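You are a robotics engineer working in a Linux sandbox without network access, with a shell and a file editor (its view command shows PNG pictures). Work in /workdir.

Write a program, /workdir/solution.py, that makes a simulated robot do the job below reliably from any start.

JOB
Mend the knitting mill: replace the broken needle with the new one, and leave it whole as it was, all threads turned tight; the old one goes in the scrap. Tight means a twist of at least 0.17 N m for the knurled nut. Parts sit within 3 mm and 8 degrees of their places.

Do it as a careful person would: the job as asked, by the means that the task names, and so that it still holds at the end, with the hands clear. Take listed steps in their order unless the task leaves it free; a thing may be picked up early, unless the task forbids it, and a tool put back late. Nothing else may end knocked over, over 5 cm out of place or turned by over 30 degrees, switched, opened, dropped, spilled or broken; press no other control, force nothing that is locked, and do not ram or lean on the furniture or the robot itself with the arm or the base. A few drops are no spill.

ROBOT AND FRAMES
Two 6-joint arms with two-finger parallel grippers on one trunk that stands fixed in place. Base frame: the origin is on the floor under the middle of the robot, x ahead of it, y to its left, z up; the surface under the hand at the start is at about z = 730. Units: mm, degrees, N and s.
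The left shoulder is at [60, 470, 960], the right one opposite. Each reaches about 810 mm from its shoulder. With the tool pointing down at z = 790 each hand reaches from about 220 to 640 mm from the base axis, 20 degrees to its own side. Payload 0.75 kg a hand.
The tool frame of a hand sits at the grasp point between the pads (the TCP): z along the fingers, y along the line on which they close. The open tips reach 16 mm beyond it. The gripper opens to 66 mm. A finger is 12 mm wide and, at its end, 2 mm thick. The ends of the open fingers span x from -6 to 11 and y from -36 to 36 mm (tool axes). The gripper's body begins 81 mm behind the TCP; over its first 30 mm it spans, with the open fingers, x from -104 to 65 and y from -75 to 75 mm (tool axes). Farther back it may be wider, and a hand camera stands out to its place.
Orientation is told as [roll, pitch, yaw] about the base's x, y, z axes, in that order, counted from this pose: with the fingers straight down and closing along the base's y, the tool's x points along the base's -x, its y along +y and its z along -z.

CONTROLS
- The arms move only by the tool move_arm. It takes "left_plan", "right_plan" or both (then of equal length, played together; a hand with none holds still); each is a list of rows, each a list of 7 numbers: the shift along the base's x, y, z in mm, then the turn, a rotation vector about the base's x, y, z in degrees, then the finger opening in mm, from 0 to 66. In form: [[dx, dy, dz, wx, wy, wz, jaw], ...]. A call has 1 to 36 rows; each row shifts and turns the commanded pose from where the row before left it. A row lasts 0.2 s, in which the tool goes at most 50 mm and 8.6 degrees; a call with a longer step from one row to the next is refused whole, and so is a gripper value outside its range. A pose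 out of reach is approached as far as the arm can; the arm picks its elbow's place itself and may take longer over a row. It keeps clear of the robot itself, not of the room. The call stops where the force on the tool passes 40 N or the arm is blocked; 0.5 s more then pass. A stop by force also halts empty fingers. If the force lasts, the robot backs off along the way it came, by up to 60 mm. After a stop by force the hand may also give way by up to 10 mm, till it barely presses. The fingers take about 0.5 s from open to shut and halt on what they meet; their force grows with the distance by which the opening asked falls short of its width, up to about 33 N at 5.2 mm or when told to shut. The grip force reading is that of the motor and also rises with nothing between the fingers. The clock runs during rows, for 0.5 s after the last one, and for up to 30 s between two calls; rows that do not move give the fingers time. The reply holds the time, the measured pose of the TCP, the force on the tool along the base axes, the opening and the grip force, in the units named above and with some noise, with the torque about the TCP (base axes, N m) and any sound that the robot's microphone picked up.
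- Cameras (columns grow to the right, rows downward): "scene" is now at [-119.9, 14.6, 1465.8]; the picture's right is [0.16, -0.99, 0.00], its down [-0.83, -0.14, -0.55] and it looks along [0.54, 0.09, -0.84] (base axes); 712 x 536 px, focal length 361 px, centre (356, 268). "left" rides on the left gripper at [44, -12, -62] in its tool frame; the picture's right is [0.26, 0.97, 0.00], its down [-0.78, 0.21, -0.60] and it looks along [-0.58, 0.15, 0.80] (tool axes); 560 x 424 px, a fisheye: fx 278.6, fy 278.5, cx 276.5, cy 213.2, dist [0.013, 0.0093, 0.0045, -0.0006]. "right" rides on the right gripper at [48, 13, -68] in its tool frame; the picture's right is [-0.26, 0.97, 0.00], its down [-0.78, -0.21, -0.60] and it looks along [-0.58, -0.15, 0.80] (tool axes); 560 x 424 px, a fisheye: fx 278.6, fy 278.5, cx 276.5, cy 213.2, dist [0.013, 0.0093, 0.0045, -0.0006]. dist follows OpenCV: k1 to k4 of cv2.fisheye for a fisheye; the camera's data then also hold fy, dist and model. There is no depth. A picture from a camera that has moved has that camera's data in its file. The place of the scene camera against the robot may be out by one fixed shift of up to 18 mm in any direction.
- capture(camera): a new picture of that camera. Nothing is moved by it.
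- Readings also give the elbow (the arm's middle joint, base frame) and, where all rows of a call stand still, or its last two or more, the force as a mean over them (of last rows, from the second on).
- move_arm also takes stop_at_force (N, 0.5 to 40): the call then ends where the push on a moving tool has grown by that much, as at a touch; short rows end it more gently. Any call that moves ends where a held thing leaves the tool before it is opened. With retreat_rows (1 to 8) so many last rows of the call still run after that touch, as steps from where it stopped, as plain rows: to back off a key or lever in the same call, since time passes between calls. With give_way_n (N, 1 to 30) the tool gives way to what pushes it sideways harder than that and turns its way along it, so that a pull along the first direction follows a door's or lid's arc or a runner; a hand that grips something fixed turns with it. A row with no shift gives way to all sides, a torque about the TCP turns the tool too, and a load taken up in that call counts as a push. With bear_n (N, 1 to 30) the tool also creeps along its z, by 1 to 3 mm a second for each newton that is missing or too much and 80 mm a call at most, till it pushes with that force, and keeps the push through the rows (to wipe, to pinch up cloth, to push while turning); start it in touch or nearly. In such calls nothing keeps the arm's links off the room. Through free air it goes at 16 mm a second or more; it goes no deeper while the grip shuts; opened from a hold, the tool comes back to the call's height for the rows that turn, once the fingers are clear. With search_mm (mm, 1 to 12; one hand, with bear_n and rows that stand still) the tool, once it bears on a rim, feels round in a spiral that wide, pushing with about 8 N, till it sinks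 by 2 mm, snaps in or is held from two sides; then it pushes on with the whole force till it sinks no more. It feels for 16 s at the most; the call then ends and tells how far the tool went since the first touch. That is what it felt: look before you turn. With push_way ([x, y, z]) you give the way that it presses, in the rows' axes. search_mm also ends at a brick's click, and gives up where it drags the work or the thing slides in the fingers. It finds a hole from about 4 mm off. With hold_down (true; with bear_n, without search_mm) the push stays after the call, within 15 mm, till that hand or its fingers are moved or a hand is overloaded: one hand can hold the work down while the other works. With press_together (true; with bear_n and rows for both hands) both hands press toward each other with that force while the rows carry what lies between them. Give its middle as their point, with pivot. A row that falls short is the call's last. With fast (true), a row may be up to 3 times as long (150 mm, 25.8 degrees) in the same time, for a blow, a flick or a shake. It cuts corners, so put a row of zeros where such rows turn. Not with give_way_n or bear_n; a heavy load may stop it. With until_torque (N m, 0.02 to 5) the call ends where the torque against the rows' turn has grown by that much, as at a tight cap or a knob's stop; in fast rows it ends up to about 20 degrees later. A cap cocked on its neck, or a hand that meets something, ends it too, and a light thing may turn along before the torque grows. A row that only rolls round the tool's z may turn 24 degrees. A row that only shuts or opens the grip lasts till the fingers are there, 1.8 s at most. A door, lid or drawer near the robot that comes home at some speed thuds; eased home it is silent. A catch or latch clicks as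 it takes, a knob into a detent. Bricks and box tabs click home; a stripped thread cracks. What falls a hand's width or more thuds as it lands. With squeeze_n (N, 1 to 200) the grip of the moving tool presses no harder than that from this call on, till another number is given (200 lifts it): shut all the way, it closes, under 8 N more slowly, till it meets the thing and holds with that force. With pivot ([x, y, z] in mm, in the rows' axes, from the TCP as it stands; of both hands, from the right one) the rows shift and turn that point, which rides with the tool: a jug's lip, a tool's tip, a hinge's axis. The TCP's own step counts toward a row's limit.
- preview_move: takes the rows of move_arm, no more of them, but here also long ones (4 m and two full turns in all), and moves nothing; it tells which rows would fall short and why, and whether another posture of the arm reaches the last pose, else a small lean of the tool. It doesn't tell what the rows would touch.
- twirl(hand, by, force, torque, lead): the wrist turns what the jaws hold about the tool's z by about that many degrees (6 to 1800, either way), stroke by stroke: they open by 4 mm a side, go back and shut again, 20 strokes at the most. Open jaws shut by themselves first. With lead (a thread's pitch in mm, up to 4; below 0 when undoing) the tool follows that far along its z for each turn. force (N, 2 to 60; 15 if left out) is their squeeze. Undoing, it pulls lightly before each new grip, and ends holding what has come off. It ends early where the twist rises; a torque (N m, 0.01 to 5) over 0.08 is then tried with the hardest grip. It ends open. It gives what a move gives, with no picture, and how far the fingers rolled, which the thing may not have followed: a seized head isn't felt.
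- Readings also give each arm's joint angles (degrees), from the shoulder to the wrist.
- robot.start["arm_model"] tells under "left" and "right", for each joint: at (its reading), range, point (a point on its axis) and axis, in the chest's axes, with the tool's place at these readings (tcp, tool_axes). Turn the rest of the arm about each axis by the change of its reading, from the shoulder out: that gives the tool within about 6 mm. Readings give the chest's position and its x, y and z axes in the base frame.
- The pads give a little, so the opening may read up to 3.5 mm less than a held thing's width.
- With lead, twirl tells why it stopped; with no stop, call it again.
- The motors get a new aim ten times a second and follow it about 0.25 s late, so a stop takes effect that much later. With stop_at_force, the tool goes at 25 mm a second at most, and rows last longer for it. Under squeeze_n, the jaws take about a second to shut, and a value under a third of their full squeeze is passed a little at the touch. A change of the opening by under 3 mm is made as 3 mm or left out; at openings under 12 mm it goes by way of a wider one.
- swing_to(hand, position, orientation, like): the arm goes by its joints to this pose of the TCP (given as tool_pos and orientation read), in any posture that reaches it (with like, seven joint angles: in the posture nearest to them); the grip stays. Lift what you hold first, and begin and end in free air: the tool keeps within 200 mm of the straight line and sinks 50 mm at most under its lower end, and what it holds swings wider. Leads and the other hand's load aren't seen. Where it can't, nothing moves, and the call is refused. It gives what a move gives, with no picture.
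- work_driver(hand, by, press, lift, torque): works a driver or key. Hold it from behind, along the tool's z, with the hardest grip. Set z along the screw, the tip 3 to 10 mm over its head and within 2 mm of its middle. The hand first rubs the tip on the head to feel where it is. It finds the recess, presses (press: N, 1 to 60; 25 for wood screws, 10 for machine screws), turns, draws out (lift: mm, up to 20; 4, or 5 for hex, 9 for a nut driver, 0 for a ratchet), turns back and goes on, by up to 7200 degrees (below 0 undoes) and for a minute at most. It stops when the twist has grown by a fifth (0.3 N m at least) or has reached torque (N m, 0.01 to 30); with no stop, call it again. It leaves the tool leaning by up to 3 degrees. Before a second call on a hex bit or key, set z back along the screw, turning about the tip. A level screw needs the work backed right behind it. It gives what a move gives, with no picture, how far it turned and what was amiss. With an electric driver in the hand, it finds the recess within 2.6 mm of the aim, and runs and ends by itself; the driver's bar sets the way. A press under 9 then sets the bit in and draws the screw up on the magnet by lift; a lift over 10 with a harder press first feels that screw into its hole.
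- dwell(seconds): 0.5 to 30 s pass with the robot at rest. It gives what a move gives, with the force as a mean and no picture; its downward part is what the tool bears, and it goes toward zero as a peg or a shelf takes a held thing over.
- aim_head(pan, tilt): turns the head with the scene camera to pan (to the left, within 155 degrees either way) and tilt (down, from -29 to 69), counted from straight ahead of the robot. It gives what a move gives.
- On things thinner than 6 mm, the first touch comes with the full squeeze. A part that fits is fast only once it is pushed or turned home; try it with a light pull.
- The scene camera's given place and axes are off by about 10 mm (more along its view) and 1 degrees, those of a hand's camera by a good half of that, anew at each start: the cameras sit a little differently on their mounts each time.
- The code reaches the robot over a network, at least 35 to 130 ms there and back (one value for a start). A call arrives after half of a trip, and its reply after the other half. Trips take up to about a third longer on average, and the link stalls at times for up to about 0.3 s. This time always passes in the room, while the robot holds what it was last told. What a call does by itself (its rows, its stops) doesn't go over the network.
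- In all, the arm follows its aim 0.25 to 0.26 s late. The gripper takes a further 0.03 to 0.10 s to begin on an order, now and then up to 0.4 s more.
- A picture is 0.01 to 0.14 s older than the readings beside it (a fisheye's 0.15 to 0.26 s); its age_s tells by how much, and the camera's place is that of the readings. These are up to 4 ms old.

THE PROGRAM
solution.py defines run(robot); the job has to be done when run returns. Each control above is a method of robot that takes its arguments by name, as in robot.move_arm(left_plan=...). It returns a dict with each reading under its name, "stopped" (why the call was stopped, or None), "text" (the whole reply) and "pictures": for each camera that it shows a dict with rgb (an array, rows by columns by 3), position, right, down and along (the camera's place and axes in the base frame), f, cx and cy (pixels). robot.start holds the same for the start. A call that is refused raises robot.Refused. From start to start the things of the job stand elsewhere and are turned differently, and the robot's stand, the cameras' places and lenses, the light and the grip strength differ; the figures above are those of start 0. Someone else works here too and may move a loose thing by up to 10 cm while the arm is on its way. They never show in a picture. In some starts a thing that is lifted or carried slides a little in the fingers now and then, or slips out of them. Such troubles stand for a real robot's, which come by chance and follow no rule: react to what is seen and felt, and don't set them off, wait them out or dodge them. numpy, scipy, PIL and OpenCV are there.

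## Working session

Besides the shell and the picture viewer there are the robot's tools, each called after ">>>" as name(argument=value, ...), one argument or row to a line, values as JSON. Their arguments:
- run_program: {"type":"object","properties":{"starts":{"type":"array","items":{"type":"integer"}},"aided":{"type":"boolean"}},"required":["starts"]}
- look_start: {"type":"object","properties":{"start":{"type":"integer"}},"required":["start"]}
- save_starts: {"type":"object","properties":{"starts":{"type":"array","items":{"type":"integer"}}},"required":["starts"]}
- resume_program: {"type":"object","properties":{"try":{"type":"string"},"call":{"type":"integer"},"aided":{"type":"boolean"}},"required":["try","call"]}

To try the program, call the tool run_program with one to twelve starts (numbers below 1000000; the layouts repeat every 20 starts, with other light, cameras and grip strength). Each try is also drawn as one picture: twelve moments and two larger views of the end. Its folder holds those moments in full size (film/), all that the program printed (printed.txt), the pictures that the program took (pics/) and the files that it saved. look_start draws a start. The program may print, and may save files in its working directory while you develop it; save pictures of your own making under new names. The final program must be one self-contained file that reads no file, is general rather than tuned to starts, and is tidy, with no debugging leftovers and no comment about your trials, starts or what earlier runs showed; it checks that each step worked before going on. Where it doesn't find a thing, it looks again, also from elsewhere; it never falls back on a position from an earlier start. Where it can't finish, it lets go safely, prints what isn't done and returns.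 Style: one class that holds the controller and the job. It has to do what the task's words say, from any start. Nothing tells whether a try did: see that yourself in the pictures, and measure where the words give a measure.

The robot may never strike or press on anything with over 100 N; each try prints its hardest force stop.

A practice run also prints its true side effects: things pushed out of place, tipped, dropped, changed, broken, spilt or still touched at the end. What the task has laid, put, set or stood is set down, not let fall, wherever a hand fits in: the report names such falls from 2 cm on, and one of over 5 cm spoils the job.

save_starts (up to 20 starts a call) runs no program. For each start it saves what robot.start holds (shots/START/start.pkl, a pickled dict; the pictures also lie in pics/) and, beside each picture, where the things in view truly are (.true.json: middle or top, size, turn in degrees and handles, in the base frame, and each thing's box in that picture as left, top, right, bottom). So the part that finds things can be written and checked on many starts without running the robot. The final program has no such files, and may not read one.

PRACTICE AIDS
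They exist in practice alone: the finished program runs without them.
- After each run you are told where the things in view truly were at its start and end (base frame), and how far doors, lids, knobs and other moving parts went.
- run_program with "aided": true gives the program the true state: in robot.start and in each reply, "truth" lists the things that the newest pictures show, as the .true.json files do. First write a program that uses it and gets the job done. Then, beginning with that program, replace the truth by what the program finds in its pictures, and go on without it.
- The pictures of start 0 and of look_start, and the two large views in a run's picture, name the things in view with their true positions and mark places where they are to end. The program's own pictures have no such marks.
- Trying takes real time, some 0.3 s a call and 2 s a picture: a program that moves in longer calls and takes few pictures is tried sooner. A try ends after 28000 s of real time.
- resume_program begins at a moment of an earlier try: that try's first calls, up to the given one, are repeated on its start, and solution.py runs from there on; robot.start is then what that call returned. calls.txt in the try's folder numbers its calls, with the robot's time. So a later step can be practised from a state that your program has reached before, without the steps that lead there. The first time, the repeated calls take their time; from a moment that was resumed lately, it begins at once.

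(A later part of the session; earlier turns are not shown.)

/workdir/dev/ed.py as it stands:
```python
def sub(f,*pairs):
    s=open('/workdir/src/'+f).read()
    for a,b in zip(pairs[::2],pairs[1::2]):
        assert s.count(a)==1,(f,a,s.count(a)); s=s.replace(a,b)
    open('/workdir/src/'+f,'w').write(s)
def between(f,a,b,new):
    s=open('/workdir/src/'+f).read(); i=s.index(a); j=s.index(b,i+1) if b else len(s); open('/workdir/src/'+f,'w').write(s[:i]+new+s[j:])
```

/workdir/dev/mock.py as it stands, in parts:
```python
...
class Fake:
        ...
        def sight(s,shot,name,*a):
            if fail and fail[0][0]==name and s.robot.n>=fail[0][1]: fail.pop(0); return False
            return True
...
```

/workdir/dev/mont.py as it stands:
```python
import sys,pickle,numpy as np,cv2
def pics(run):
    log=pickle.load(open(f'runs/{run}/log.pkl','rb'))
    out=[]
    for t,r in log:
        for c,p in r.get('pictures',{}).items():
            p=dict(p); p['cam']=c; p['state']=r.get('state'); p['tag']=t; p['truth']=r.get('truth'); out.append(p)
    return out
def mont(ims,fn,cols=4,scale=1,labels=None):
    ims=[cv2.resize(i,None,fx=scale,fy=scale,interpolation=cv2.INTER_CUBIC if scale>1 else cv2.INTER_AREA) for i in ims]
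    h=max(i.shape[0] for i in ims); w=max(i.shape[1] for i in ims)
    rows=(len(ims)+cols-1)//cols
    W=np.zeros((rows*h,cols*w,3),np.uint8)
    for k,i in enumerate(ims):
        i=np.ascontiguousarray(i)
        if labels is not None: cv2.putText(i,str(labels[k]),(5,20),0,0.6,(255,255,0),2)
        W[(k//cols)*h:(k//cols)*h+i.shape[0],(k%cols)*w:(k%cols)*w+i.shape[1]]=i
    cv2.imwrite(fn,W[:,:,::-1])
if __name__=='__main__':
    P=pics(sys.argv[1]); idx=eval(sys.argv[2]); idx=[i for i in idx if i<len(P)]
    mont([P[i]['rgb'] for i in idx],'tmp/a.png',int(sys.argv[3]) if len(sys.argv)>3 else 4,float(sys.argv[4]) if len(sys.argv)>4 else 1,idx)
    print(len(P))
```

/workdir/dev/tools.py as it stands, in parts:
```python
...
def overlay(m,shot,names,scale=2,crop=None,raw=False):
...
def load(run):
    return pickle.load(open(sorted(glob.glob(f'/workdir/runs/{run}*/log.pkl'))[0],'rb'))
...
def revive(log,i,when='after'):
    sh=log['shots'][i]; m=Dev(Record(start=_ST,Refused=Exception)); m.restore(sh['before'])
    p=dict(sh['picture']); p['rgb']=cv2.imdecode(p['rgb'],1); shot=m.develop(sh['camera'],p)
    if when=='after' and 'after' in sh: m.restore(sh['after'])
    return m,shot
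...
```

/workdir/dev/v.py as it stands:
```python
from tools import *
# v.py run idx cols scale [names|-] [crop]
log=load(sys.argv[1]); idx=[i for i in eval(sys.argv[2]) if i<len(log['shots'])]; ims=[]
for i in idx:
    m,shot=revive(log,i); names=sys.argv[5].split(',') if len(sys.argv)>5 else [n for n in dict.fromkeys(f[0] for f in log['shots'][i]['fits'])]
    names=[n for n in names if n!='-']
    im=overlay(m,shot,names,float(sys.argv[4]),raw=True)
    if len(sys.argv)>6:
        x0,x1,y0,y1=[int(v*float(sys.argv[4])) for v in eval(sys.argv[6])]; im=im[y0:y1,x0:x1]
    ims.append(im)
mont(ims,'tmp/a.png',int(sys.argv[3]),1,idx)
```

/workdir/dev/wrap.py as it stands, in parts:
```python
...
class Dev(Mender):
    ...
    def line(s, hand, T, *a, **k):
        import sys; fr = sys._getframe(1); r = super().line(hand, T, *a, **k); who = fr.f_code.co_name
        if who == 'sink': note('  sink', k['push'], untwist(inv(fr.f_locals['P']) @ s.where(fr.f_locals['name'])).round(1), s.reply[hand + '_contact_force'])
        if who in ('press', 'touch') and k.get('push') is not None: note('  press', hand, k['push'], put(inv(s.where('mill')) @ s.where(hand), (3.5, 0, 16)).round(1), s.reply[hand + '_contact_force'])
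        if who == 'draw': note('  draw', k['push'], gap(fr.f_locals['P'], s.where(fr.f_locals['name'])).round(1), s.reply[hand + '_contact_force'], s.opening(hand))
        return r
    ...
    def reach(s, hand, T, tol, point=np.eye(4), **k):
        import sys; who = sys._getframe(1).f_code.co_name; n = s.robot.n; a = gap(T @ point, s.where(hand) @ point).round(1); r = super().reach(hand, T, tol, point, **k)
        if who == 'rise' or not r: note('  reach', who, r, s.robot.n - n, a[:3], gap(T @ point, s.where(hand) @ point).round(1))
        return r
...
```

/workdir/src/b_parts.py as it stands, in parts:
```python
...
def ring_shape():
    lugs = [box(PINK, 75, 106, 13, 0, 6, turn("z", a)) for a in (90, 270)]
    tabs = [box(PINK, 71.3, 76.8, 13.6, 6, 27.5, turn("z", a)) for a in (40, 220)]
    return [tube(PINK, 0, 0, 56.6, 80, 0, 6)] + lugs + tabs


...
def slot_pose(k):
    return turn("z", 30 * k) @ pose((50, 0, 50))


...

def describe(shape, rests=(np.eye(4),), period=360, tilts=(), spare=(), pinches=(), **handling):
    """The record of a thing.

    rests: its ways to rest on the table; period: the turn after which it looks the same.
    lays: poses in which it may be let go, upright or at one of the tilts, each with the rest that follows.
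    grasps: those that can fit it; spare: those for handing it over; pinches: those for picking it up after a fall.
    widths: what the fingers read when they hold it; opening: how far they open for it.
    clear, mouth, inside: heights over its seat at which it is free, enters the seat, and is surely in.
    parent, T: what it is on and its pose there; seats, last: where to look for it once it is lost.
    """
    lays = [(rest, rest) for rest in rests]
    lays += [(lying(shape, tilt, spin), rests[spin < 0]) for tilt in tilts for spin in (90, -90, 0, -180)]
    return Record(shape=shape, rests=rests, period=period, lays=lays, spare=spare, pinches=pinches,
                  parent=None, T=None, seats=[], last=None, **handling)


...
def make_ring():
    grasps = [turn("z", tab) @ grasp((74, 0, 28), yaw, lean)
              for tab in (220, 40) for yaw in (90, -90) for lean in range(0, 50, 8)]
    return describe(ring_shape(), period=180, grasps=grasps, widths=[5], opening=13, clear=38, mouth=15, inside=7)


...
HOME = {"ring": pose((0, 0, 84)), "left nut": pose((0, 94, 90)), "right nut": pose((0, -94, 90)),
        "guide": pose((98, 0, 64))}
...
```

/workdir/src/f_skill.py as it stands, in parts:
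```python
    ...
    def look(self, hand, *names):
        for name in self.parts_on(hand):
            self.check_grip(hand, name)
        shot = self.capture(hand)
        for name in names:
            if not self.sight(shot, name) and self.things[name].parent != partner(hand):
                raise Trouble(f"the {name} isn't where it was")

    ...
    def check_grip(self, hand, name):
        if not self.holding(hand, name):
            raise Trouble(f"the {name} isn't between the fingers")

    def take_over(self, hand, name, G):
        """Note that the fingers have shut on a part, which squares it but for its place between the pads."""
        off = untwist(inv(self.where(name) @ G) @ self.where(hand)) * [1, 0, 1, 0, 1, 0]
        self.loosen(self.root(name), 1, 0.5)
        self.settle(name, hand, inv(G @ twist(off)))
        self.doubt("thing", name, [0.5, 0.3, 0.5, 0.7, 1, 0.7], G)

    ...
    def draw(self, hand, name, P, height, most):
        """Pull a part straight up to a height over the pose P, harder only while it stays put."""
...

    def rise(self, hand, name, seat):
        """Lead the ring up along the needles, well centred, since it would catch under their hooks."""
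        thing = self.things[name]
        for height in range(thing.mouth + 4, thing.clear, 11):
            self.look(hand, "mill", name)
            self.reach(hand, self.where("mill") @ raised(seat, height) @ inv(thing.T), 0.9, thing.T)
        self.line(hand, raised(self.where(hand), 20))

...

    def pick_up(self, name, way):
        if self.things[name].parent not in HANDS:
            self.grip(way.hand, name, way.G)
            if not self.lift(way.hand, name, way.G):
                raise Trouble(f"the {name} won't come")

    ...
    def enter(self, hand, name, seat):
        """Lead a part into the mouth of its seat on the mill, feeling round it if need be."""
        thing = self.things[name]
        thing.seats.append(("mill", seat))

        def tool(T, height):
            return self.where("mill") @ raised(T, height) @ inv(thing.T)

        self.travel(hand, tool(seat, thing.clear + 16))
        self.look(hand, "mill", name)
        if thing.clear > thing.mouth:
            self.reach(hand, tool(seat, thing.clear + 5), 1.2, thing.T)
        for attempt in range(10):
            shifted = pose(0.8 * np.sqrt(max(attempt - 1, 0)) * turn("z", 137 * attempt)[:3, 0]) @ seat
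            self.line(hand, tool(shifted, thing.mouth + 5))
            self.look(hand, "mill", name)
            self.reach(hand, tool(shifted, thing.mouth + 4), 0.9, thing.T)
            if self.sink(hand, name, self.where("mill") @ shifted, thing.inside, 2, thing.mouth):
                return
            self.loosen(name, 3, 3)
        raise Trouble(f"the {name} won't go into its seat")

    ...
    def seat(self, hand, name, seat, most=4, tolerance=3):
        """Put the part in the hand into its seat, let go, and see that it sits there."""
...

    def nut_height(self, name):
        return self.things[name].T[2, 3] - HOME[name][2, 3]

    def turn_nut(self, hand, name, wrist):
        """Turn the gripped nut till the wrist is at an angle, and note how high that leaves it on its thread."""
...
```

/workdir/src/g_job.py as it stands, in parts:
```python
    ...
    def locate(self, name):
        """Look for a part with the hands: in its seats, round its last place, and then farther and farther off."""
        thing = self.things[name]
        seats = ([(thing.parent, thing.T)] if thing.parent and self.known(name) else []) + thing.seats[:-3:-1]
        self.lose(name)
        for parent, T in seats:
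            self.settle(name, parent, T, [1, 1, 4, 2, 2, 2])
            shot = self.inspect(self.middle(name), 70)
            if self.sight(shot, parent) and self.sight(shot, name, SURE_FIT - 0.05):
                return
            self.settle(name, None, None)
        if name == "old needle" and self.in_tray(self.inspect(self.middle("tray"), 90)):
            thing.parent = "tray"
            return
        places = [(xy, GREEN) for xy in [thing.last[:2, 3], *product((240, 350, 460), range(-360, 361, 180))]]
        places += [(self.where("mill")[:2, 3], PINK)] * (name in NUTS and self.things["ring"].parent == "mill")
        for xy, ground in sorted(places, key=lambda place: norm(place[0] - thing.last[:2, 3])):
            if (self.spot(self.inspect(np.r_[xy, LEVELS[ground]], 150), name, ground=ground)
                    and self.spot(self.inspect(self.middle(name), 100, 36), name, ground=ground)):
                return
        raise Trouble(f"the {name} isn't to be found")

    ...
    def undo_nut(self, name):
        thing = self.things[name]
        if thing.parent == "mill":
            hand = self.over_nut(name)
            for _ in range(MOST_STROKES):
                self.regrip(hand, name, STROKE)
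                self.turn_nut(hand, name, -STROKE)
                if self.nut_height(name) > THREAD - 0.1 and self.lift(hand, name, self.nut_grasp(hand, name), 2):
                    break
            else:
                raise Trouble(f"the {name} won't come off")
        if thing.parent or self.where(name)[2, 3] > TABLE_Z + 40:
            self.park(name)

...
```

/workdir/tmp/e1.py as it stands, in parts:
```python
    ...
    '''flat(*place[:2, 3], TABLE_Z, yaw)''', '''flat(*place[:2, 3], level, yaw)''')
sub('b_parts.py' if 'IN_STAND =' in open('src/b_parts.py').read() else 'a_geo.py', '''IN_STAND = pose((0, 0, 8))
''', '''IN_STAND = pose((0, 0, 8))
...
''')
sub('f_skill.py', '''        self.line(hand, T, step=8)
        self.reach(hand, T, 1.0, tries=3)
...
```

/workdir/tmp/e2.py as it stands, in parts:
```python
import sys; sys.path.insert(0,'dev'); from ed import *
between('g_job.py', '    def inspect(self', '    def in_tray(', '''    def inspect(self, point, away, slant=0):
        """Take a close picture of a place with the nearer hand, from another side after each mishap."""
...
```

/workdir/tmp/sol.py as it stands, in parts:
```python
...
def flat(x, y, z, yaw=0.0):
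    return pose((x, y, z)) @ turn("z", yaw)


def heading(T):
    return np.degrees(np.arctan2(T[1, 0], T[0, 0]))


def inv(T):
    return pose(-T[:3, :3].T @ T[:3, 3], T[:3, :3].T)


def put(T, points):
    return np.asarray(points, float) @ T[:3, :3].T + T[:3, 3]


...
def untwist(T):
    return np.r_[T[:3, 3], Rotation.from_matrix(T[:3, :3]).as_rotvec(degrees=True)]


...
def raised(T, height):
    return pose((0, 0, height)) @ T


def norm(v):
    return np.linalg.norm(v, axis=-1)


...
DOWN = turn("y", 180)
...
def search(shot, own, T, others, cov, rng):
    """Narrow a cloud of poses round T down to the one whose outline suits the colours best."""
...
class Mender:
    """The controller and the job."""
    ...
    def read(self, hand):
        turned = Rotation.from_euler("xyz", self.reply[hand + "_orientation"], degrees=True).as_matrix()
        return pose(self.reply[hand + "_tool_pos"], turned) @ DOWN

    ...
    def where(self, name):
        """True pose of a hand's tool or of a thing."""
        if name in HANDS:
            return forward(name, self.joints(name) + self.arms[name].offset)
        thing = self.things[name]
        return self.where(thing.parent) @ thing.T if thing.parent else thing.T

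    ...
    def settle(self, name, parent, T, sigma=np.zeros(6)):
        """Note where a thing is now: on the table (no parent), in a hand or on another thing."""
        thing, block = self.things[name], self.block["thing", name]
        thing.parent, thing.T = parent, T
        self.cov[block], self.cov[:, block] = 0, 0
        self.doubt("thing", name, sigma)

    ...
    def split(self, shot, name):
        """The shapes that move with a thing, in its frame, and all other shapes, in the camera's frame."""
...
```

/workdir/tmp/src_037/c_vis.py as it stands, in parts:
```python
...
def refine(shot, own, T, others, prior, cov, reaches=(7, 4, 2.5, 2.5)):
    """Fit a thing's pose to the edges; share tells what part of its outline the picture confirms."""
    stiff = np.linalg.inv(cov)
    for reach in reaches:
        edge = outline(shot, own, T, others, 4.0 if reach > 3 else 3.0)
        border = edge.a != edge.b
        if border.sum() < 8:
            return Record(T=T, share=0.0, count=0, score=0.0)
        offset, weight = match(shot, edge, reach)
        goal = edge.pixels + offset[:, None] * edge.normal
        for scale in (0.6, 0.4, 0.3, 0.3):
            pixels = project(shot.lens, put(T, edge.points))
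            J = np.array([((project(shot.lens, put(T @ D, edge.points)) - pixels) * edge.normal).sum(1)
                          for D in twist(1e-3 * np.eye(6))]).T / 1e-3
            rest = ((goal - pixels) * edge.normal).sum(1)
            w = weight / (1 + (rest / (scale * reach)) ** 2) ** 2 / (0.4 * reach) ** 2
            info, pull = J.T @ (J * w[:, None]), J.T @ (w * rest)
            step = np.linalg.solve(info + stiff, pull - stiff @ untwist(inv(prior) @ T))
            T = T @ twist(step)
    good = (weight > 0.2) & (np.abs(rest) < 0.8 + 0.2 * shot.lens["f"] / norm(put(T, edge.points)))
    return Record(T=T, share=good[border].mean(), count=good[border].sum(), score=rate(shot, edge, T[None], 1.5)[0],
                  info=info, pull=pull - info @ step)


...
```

View /workdir/runs/040_start405/film.png

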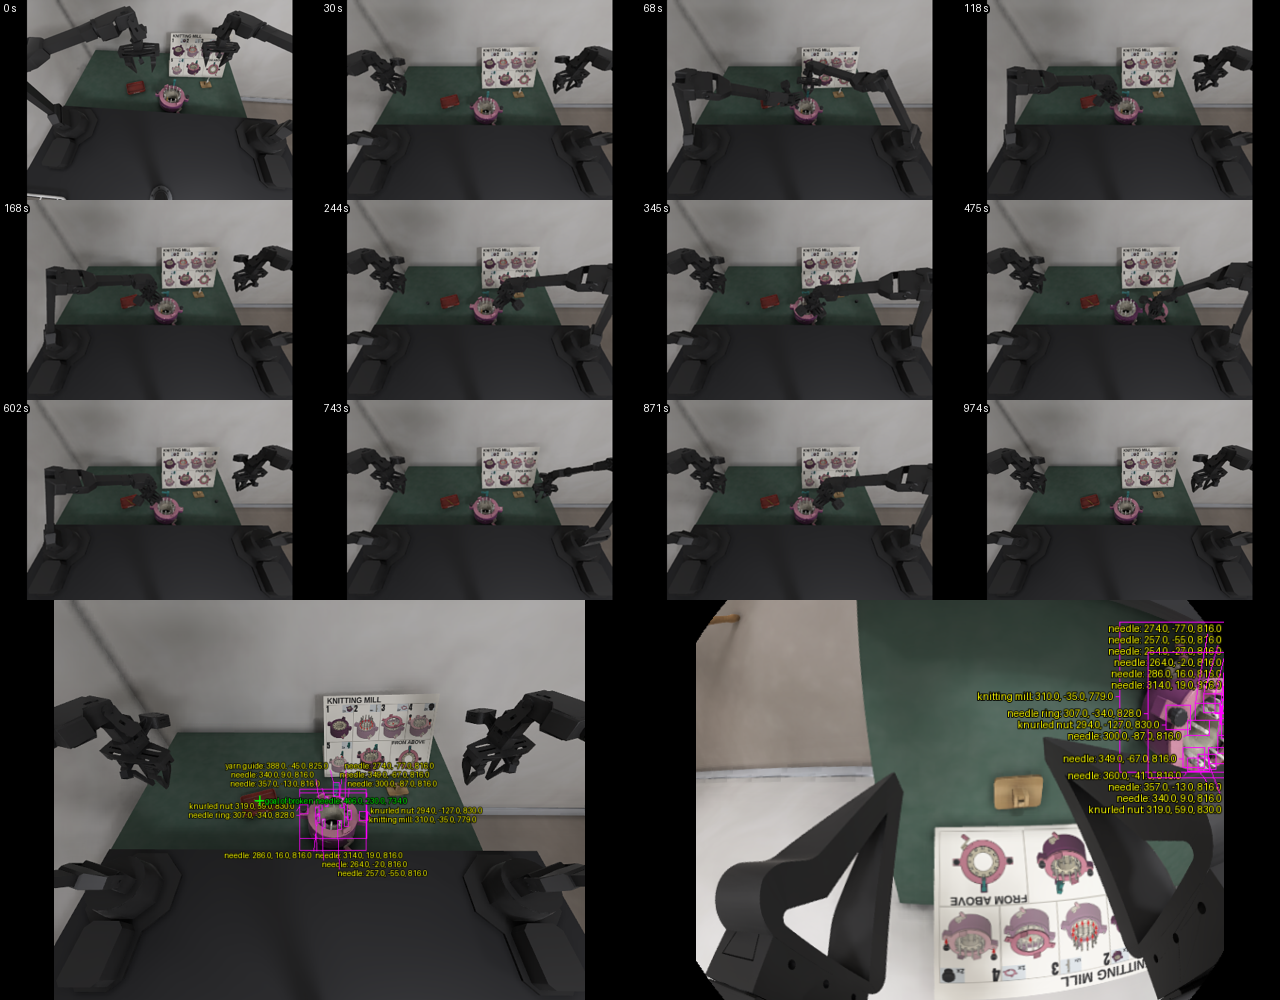

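```bash
cd /workdir && python - <<'EOF'
import sys,glob; sys.path.insert(0,'dev')
from tools import *
ims=[]
log=load('040_start405')
for i in (-1,49):
    m,shot=revive(log,i); ims.append(overlay(m,shot,[],1.15,raw=True))
log=load('040_start404')
for i in (63,64,66):
    m,shot=revive(log,i); ims.append(overlay(m,shot,['right nut'],1.15,raw=True)); print(untwist(inv(m.things['right nut'].T)@DOWN))
log=load('040_start408')
m,shot=revive(log,52); ims.append(overlay(m,shot,[],1.15,raw=True)); print([(f[0],round(f[2],2)) for f in log['shots'][52]['fits']])
mont(ims,'tmp/a.png',3,1,list(range(6)))
EOF
sed -n 194,222p runs/040_start404/notes.txt | cut -c1-140
```

```text
[-652.8  -162.14 -730.    -76.93  162.73    0.  ]
[-0.14 -0.24 23.94  0.04 -0.07 60.  ]
[-0.02 -0.17 25.82 -0.02  0.39 60.03]
[('stand', np.float64(0.9)), ('new needle', np.float64(0.81)), ('new needle', np.float64(0.85))]
383 1123 pic 62 left mill True 0.81 0.85 [-1.9  1.1 -0.8  0.1 -0.  -1.2]
383 1123 pic 62 left left nut True 1.0 0.96 [-0.3 -0.1  0.1  0.  -0.1  0. ]
383 1123 == mark do_up_nut left nut t 719.5
383 1123 grip right right nut [ 0.  0. 24.  0. -0. 60.] [ 8. 43. 85.  0. 52. -1.]
386 1130 pic 63 right right nut True 0.91 0.78 [-0.2 -1.  -0.8 -0.1  0.1  0. ]
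390 1136   draw -0.0 [-2.5  0.1  2.8  0.1  0.6 -0.1] [6.6, 1.3, -8.1] 21.8
391 1137   draw -2.0 [-0.2 -1.3  9.7 -0.2  0.1 -0.1] [2.8, 0.2, -7.1] 21.8
394 1144 pic 64 right mill True 0.66 0.61 [ 0.9  0.6  0.3 -0.  -0.1  0.1]
394 1144 pic 64 right right nut False 0.0 0.0 [-0. -0.  0.  0. -0. -0.]
394 1144 TROUBLE Trouble("the right nut isn't where it was") ['do_up_nut', 'enter', 'look']
394 1144 == mark trouble t 743.3
395 1146   draw -0.0 [-0.8 -1.5 37.  -0.2  0.2  0. ] [-1.1, 0.8, -8.8] 21.8
396 1147   draw -0.0 [-0.6 -1.6 48.9 -0.1  0.1 -0. ] [-0.9, -0.8, -7.8] 21.8
397 1148   draw -0.0 [-0.2 -2.  60.4 -0.2  0.   0.1] [0.3, -0.4, -8.8] 21.8
399 1153 pic 65 scene mill True 0.81 0.82 [ 0.7 -0.5 -0.3  0.   0.1 -0.1]
399 1153 pic 65 scene tray True 0.72 0.99 [ 0.1  0.1 -0.1  0.   0.   0. ]
399 1153 pic 65 scene stand True 0.75 1.02 [ 0.1  0.3 -0.2  0.  -0.   0. ]
399 1153 == mark recovered t 750.6
401 1159 pic 66 right mill True 0.69 0.6 [-0.1  0.2 -0.2 -0.   0.  -0. ]
401 1159 pic 66 right right nut True 1.0 0.62 [ 0.   0.  -1.9  0.3 -0.4 -0. ]
403 1162 pic 67 right mill True 0.7 0.58 [ 0.2 -0.2  0.2 -0.   0.  -0.1]
403 1162 pic 67 right right nut True 0.95 0.69 [-0.   0.  -0.2 -0.4  0.1 -0. ]
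403 1162 sink right nut (6.5, 2, 9) [ 0.1 -0.6 12.4 -0.5  0.1  0. ]
404 1164   sink 0.0 [ 0.5  0.   5.5  0.2 -0.   0.2] [1.9, 1.9, 5.2]
405 1173   roll at [ -0.5 -95.3 120. ] 21.6 165:0.02
408 1179 pic 68 right mill True 0.61 0.58 [-0.8 -0.9 -0.1 -0.  -0.   0.2]
410 1198   roll at [ -1.4 -94.5 119.5] 21.8 165:0.07
413 1205 pic 69 right mill True 0.62 0.58 [-0.1  0.3  0.   0.  -0.  -0.4]
415 1222   roll at [ -0.2 -94.9 119.1] 21.8 165:0.09
```

View /workdir/tmp/a.png

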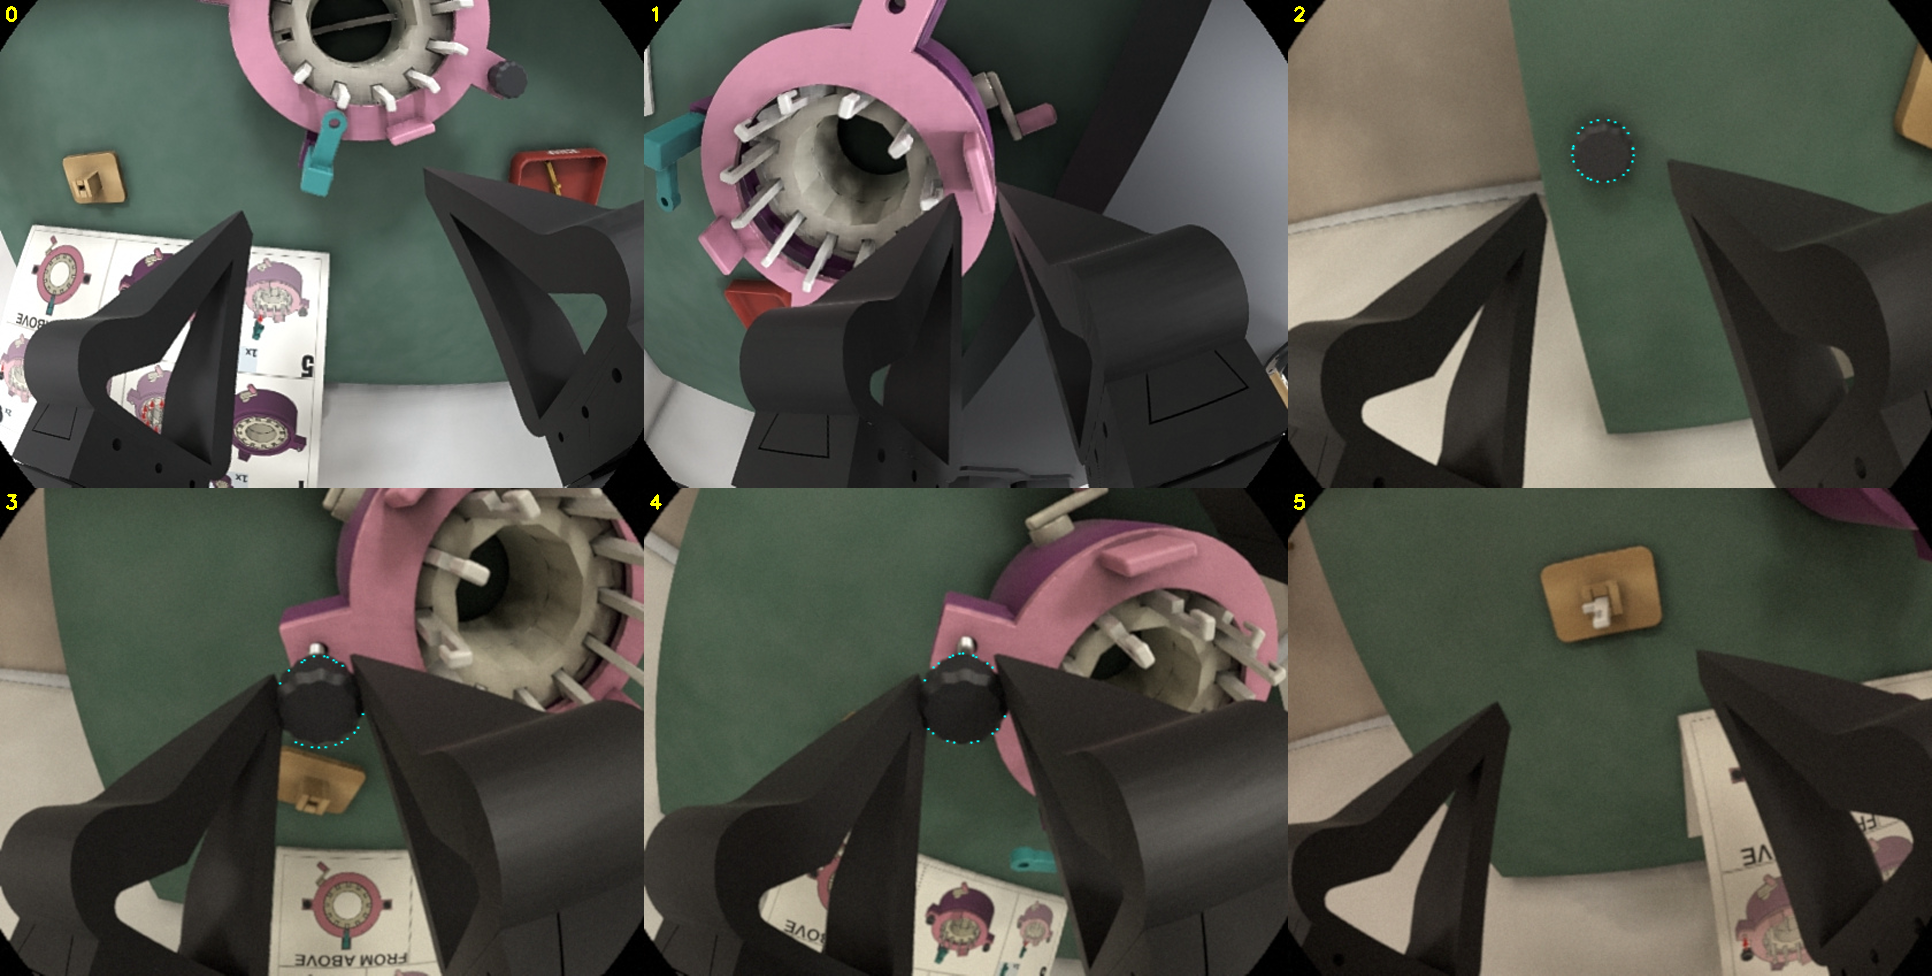

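```bash
cd /workdir && python dev/v.py 040_start405 "[51,52,53,54,55,57]" 3 1.15 -; python - <<'EOF'
import glob,re
for f in sorted(glob.glob('runs/03[67]_*/notes.txt')+glob.glob('runs/040_*/notes.txt')):
    L=open(f).read().split('\n'); out=[]; on=False
    for l in L:
        if 'sink ring (7' in l: on=True; v=re.search(r'\[(.*?)\]',l).group(1).split(); out.append('|| %s,%s,%s'%tuple(v[:3]))
        elif on and '  sink' in l: v=re.search(r'\[(.*?)\]',l).group(1).split(); out.append('%s,%s,%s'%tuple(v[:3]))
        else: on=False
    print(f[14:17],'  '.join(out))
EOF
```

```text
300 || -0.1,0.7,17.7  -1.,1.,10.7  -1.3,1.2,7.5
301 || -0.6,0.2,19.3  0.,-0.5,11.2  0.4,-1.,5.8
302 || -0.7,-0.1,20.1  -0.2,0.1,12.6  0.,0.,7.4
303 || -0.2,-0.4,18.3  -0.2,-0.7,12.4  -0.2,0.,7.3
304 || -0.4,0.4,19.5  -0.,-0.2,12.7  0.5,-1.,7.9
305 || 0.1,-0.4,18.1  -0.,-0.9,10.3  -0.4,-0.9,5.8
306 || 0.2,0.6,19.5  -0.6,-0.7,11.9  -0.9,-1.1,7.1
307 || 0.1,0.2,20.2  -0.3,-0.2,13.8  0.,0.8,7.6
308 || 0.6,0.6,17.5  -0.2,-0.3,10.7  -0.9,1.2,5.
309 || -0.1,-0.5,18.3  -0.5,-0.1,9.8  0.4,0.5,7.3
310 || -0.7,-0.3,19.9  -1.,-0.7,13.6  -0.8,-1.2,5.3
311 || -0.5,-0.2,20.5  -0.3,1.1,14.7  -0.3,0.6,9.4  0.2,0.6,5.5
312 || 0.,-0.3,18.1  0.6,0.6,9.9  0.8,0.6,5.3
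313 || 0.3,0.4,19.9  -0.3,-0.,12.9  0.3,-1.1,7.3
314 || 0.4,0.1,19.  0.1,-0.5,11.4  0.5,0.2,4.6
315 || 0.6,0.1,19.5  1.1,-0.6,11.6  1.2,-0.9,5.4
316 || 0.1,-0.2,19.4  0.1,-0.4,12.4  -0.1,-0.4,7.4
317 || -0.1,0.1,20.8  -0.5,-0.,13.2  -0.1,-0.3,7.1
318 || 0.1,0.3,19.  -0.1,0.2,11.3  -0.3,0.5,6.
319 || -0.9,0.2,19.  -1.5,-0.2,8.5  -1.2,-0.,3.7
322 || 0.4,0.1,17.4  0.1,0.6,9.1  -0.1,0.4,4.5
327 || 0.6,0.2,18.4  -0.9,-0.5,11.6  -1.,-0.6,7.2
331 || 0.1,-0.4,19.6  0.2,0.3,13.6  0.3,-0.,8.2  0.6,-0.2,4.8
342 || -0.3,0.6,20.  0.2,-0.,12.9  0.4,0.3,6.4
312 || -0.7,-0.3,18.5  -0.9,0.,10.9  -1.2,0.4,5.8
318 || -0.1,-0.2,20.5  -0.4,0.1,13.9  -0.5,-0.1,7.
400 || -0.1,0.7,17.8  -0.5,-0.7,10.9  -0.6,-0.9,7.5
401 || -0.4,0.5,19.  -0.3,-0.3,11.5  0.8,-1.1,7.1
402 || 0.,-0.6,18.7  0.2,0.6,10.9  0.8,1.,6.6
403 || -0.2,0.3,19.  -0.1,0.8,12.2  -0.,1.2,6.2
404 || 0.1,-0.2,19.7  0.9,-0.7,13.2  0.3,0.7,6.8
405 || -0.1,-0.6,18.5  0.5,2.3,15.6  0.8,2.7,14.  0.7,2.7,13.6  0.2,2.9,11.7  -0.1,2.7,8.9  -0.5,3.5,7.1  || -0.7,0.5,19.4  -1.,-0.8,12.2  -0.8,-0.2,7.
406 || -0.4,-0.5,19.7  -0.2,0.7,13.5  0.4,-0.2,7.
407 || -0.5,-0.5,18.3  -0.6,0.8,12.7  -0.4,-0.1,7.3
408 || -0.4,-0.3,18.8  0.,0.3,12.3  0.4,0.5,6.6
409 || 0.,0.,18.9  -0.7,0.1,11.2  -0.8,-0.4,6.7
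```

View /workdir/tmp/a.png

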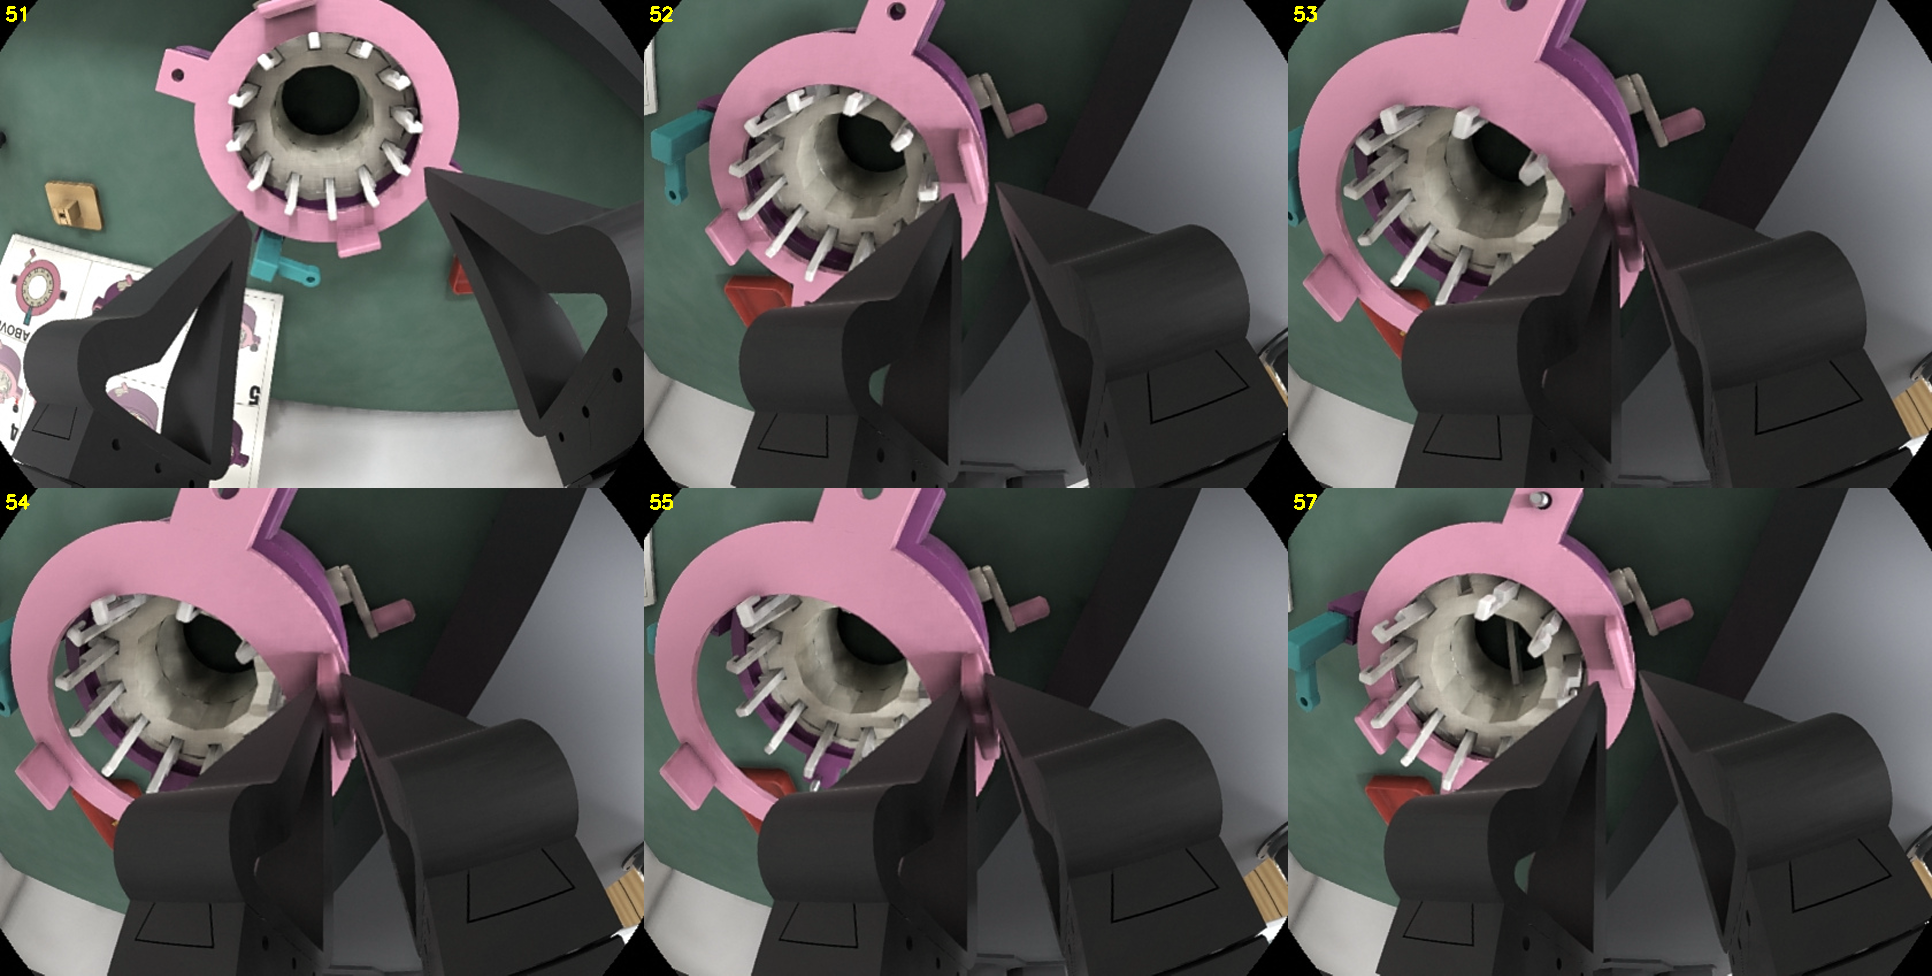

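```bash
cd /workdir && sed -i 's/self\.nut_height(/self.height(/g' src/*.py && python - <<'EOF'
import sys; sys.path.insert(0,'dev')
from ed import *
sub('f_skill.py','''    def nut_height(self, name):
        return self.things[name].T[2, 3] - HOME[name][2, 3]

''','')
between('f_skill.py','    def rise(self, hand, name, seat):','    def pick_up(self, name, way):','''    def height(self, name):
        """How far a part on the mill stands over its place."""
        return self.things[name].T[2, 3] - HOME[name][2, 3]

    def rise(self, hand, name):
        """Lead the ring up along the needles, level and well centred, since it would catch under their hooks."""
        thing, T = self.things[name], inv(self.where("mill") @ HOME[name]) @ self.where(name)
        first = max(thing.mouth + 4, T[2, 3] + 60 * norm(T[:2, 2]))
        for height in np.arange(first, max(thing.clear, first + 1), 11):
            self.look(hand, "mill", name)
            P = self.where("mill") @ HOME[name] @ flat(0, 0, height, heading(T))
            self.reach(hand, P @ inv(thing.T), 0.9, thing.T)

    def lift(self, hand, name, G, most=8):
        """Take the gripped part off the place where it is."""
        thing = self.things[name]
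        parent, T, hooked = thing.parent, thing.T, name == "ring" and thing.parent == "mill"
        depth = max(thing.mouth - self.height(name), 2) if hooked else thing.mouth if parent else 8
        self.take_over(hand, name, G)
        if not self.draw(hand, name, self.where(name), depth, most):
            self.settle(name, parent, T)
            return False
        thing.seats = [(parent, T)] if parent else []
        if hooked:
            self.rise(hand, name)
        self.line(hand, raised(self.where(hand), 20))
        self.check_grip(hand, name)
        return True

''')
sub('f_skill.py','thing.inside, 2, thing.mouth):','thing.inside, thing.push, thing.mouth):')
sub('b_parts.py','tilts=(), spare=(), pinches=(), **handling):','tilts=(), spare=(), pinches=(), push=2, play=1, **handling):',
'''    parent, T: what it is on''','''    push: how hard it may be pressed to enter; play: how far askew it may lie after a fall on its seat.
    parent, T: what it is on''',
'''spare=spare, pinches=pinches,
                  parent=None, T=None,''','''spare=spare, pinches=pinches, push=push,
                  play=play, parent=None, T=None,''',
'''    return describe(ring_shape(), period=180, grasps=grasps, widths=[5], opening=13, clear=38, mouth=15, inside=7)''',
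'''    return describe(ring_shape(), period=180, grasps=grasps, widths=[5], opening=13, clear=38, mouth=15, inside=7,
                    push=0, play=3)''')
sub('g_job.py','self.settle(name, parent, T, [1, 1, 4, 2, 2, 2])','self.settle(name, parent, T, thing.play * np.array([1, 1, 4, 2, 2, 2]))')
sub('c_vis.py','''                  info=info, pull=pull - info @ step)''','''                  info=info, pull=pull - info @ step, points=edge.points[border], good=good[border])''')
EOF
grep -n "nut_height" dev/wrap.py dev/mock.py; cat dev/build.py; grep -l "def script" dev/*.py | tail -8; cat > dev/t71.py <<'EOF'
from tools import *
def shares(fit):
    out=[]
    for k in range(12):
        p=put(inv(slot_pose(k)),fit.points); near=(norm(p[:,:2])<5.5)&(p[:,2]>int(sys.argv[1]))
        out.append('%3d/%-2d'%(fit.good[near].sum(),near.sum()))
    return ' '.join(out)
for run,idx in [('040_start405',(51,-1,57)),('040_start408',(43,-1))]+[(f'040_start{s}',(4,6)) for s in (400,401,402,403,404,406,407,409,312,318)]:
    log=load(run)
    for i in idx:
        m,shot=revive(log,i); f=Mender.sight(m,shot,'mill'); print(run[-3:],'%2d'%i,shares(f))
EOF
python dev/t71.py 28
```

```text
dev/mock.py:46:            s.reply[hand+'_moment']=[0,0,0.4*(s.nut_height(name)<1)]; return super().tighten(hand,name)
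# build.py script [run mark [k]]
import sys,glob,pickle,base64,zlib,ast
src=''.join(open(f).read() for f in sorted(glob.glob('/workdir/src/[a-z]_*.py')))+open('/workdir/dev/wrap.py').read()+open(sys.argv[1]).read()
if len(sys.argv)>2:
    f=sorted(glob.glob(f'/workdir/runs/{sys.argv[2]}*/log.pkl'))[0]
    log=pickle.load(open(f,'rb')); ms=[x for x in log['marks'] if x[0]==sys.argv[3] or str(x[1])==sys.argv[3]]
    tag,n,st=ms[int(sys.argv[4]) if len(sys.argv)>4 else 0]
    src+='\n_RESUME[:]=[%d,%r]\n'%(n,base64.b64encode(zlib.compress(pickle.dumps(st))).decode())
    src+='_SKIP[:]=%r\n'%([x[0] for x in log['marks'] if x[1]<=n]+log.get('skip',[]))
    print('resume',f.split('/')[-2],'call',n)
ast.parse(src); open('/workdir/solution.py','w').write(src)
dev/s4.py
dev/s5.py
dev/s6.py
dev/s7.py
dev/s8.py
dev/s_drop.py
dev/s_press.py
dev/x1.py
405 51  34/34  52/52  35/36  32/32  31/31  24/24   7/7   11/11   9/9   31/32  35/36  32/32
405 -1   9/9   25/29  33/37  31/36   0/8    0/0    0/0    0/0    0/0    0/0    0/9    6/6 
405 57  46/48  43/47  37/44  38/42   6/8    0/0    0/0   19/50  56/57  48/58  11/53  51/51
408 43  41/42  21/21  10/10   9/11  17/17  23/30  20/27  42/43  45/45  38/46  35/40  39/40
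408 -1   9/12   6/7    8/9   14/15  20/20  32/34  33/38  37/37  36/38  30/31  14/15  31/36
400  4  48/50  34/41  33/36  33/35  24/25   0/7    5/5    6/6    9/9   35/36  36/37  36/37
400  6  29/34  30/35  33/37  52/52  38/39   0/22  34/36  12/14   5/5    6/6    7/7   19/19
401  4  37/37  30/30  32/33  33/34  35/35   0/10   8/8    8/8    6/6   21/25  29/31  36/37
401  6  33/35  33/36  30/38  36/36  35/38   0/36  35/36  16/16  27/31   8/9   24/24  33/34
402  4  30/32  31/31  30/31   7/8   12/15   2/36  37/37  33/34  33/35  29/29  28/36  28/34
402  6  31/37  27/28  43/43  34/37  31/32   0/37   8/8    8/8    8/8    8/8   34/35  33/38
403  4  30/31  33/33  25/25   9/9    8/8    0/24  34/34  31/32  36/39  39/39  31/38  28/35
403  6  31/35  39/39  35/35  39/39  31/33   0/35   6/6    7/9    6/8    5/5   34/35  35/37
404  4  34/36  35/37  31/39  40/42  39/45   2/41  31/36  37/37  33/37  32/32  26/26  31/35
404  6  33/33  30/37  50/50  36/38  29/34   0/35  17/18   4/4   11/11   5/5   21/21  32/36
406  4  33/35  33/34  34/34  15/15   8/8    0/12  18/21  27/27  30/32  38/39  33/37  40/42
406  6  33/35  32/35  33/35  33/34  32/34   0/35  35/36   9/9    6/7    6/8    7/7   32/32
407  4  32/37  39/42  37/40  37/42  39/45   0/46  23/41  36/37  34/39  35/38  35/37  30/36
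407  6  30/31  34/34  33/35  24/25  31/34   0/33  34/35   7/7    4/4    5/5    8/8   26/27
409  4  33/35  34/36  36/37  35/37   8/9    0/8   33/40  30/31  35/38  35/38  32/36  29/33
409  6  35/37  26/35  33/33  34/34  30/35   0/33  26/28  20/20   9/12  38/42  30/31  37/38
312  4  38/38  33/35  36/38  31/35  28/30   0/4    8/8    6/6   15/16  33/34  31/34  35/35
312  6  33/35  33/36  35/39  39/39  31/34   0/30  33/33  35/41  11/14  16/18  38/42  33/33
318  4  28/33  34/35  30/32   6/6    6/7    0/7    5/5   31/31  33/35  32/35  37/37  27/27
318  6  30/33  31/35  29/29  33/35  34/36   1/33   9/9    8/8    8/8    4/4   29/30  31/33
```

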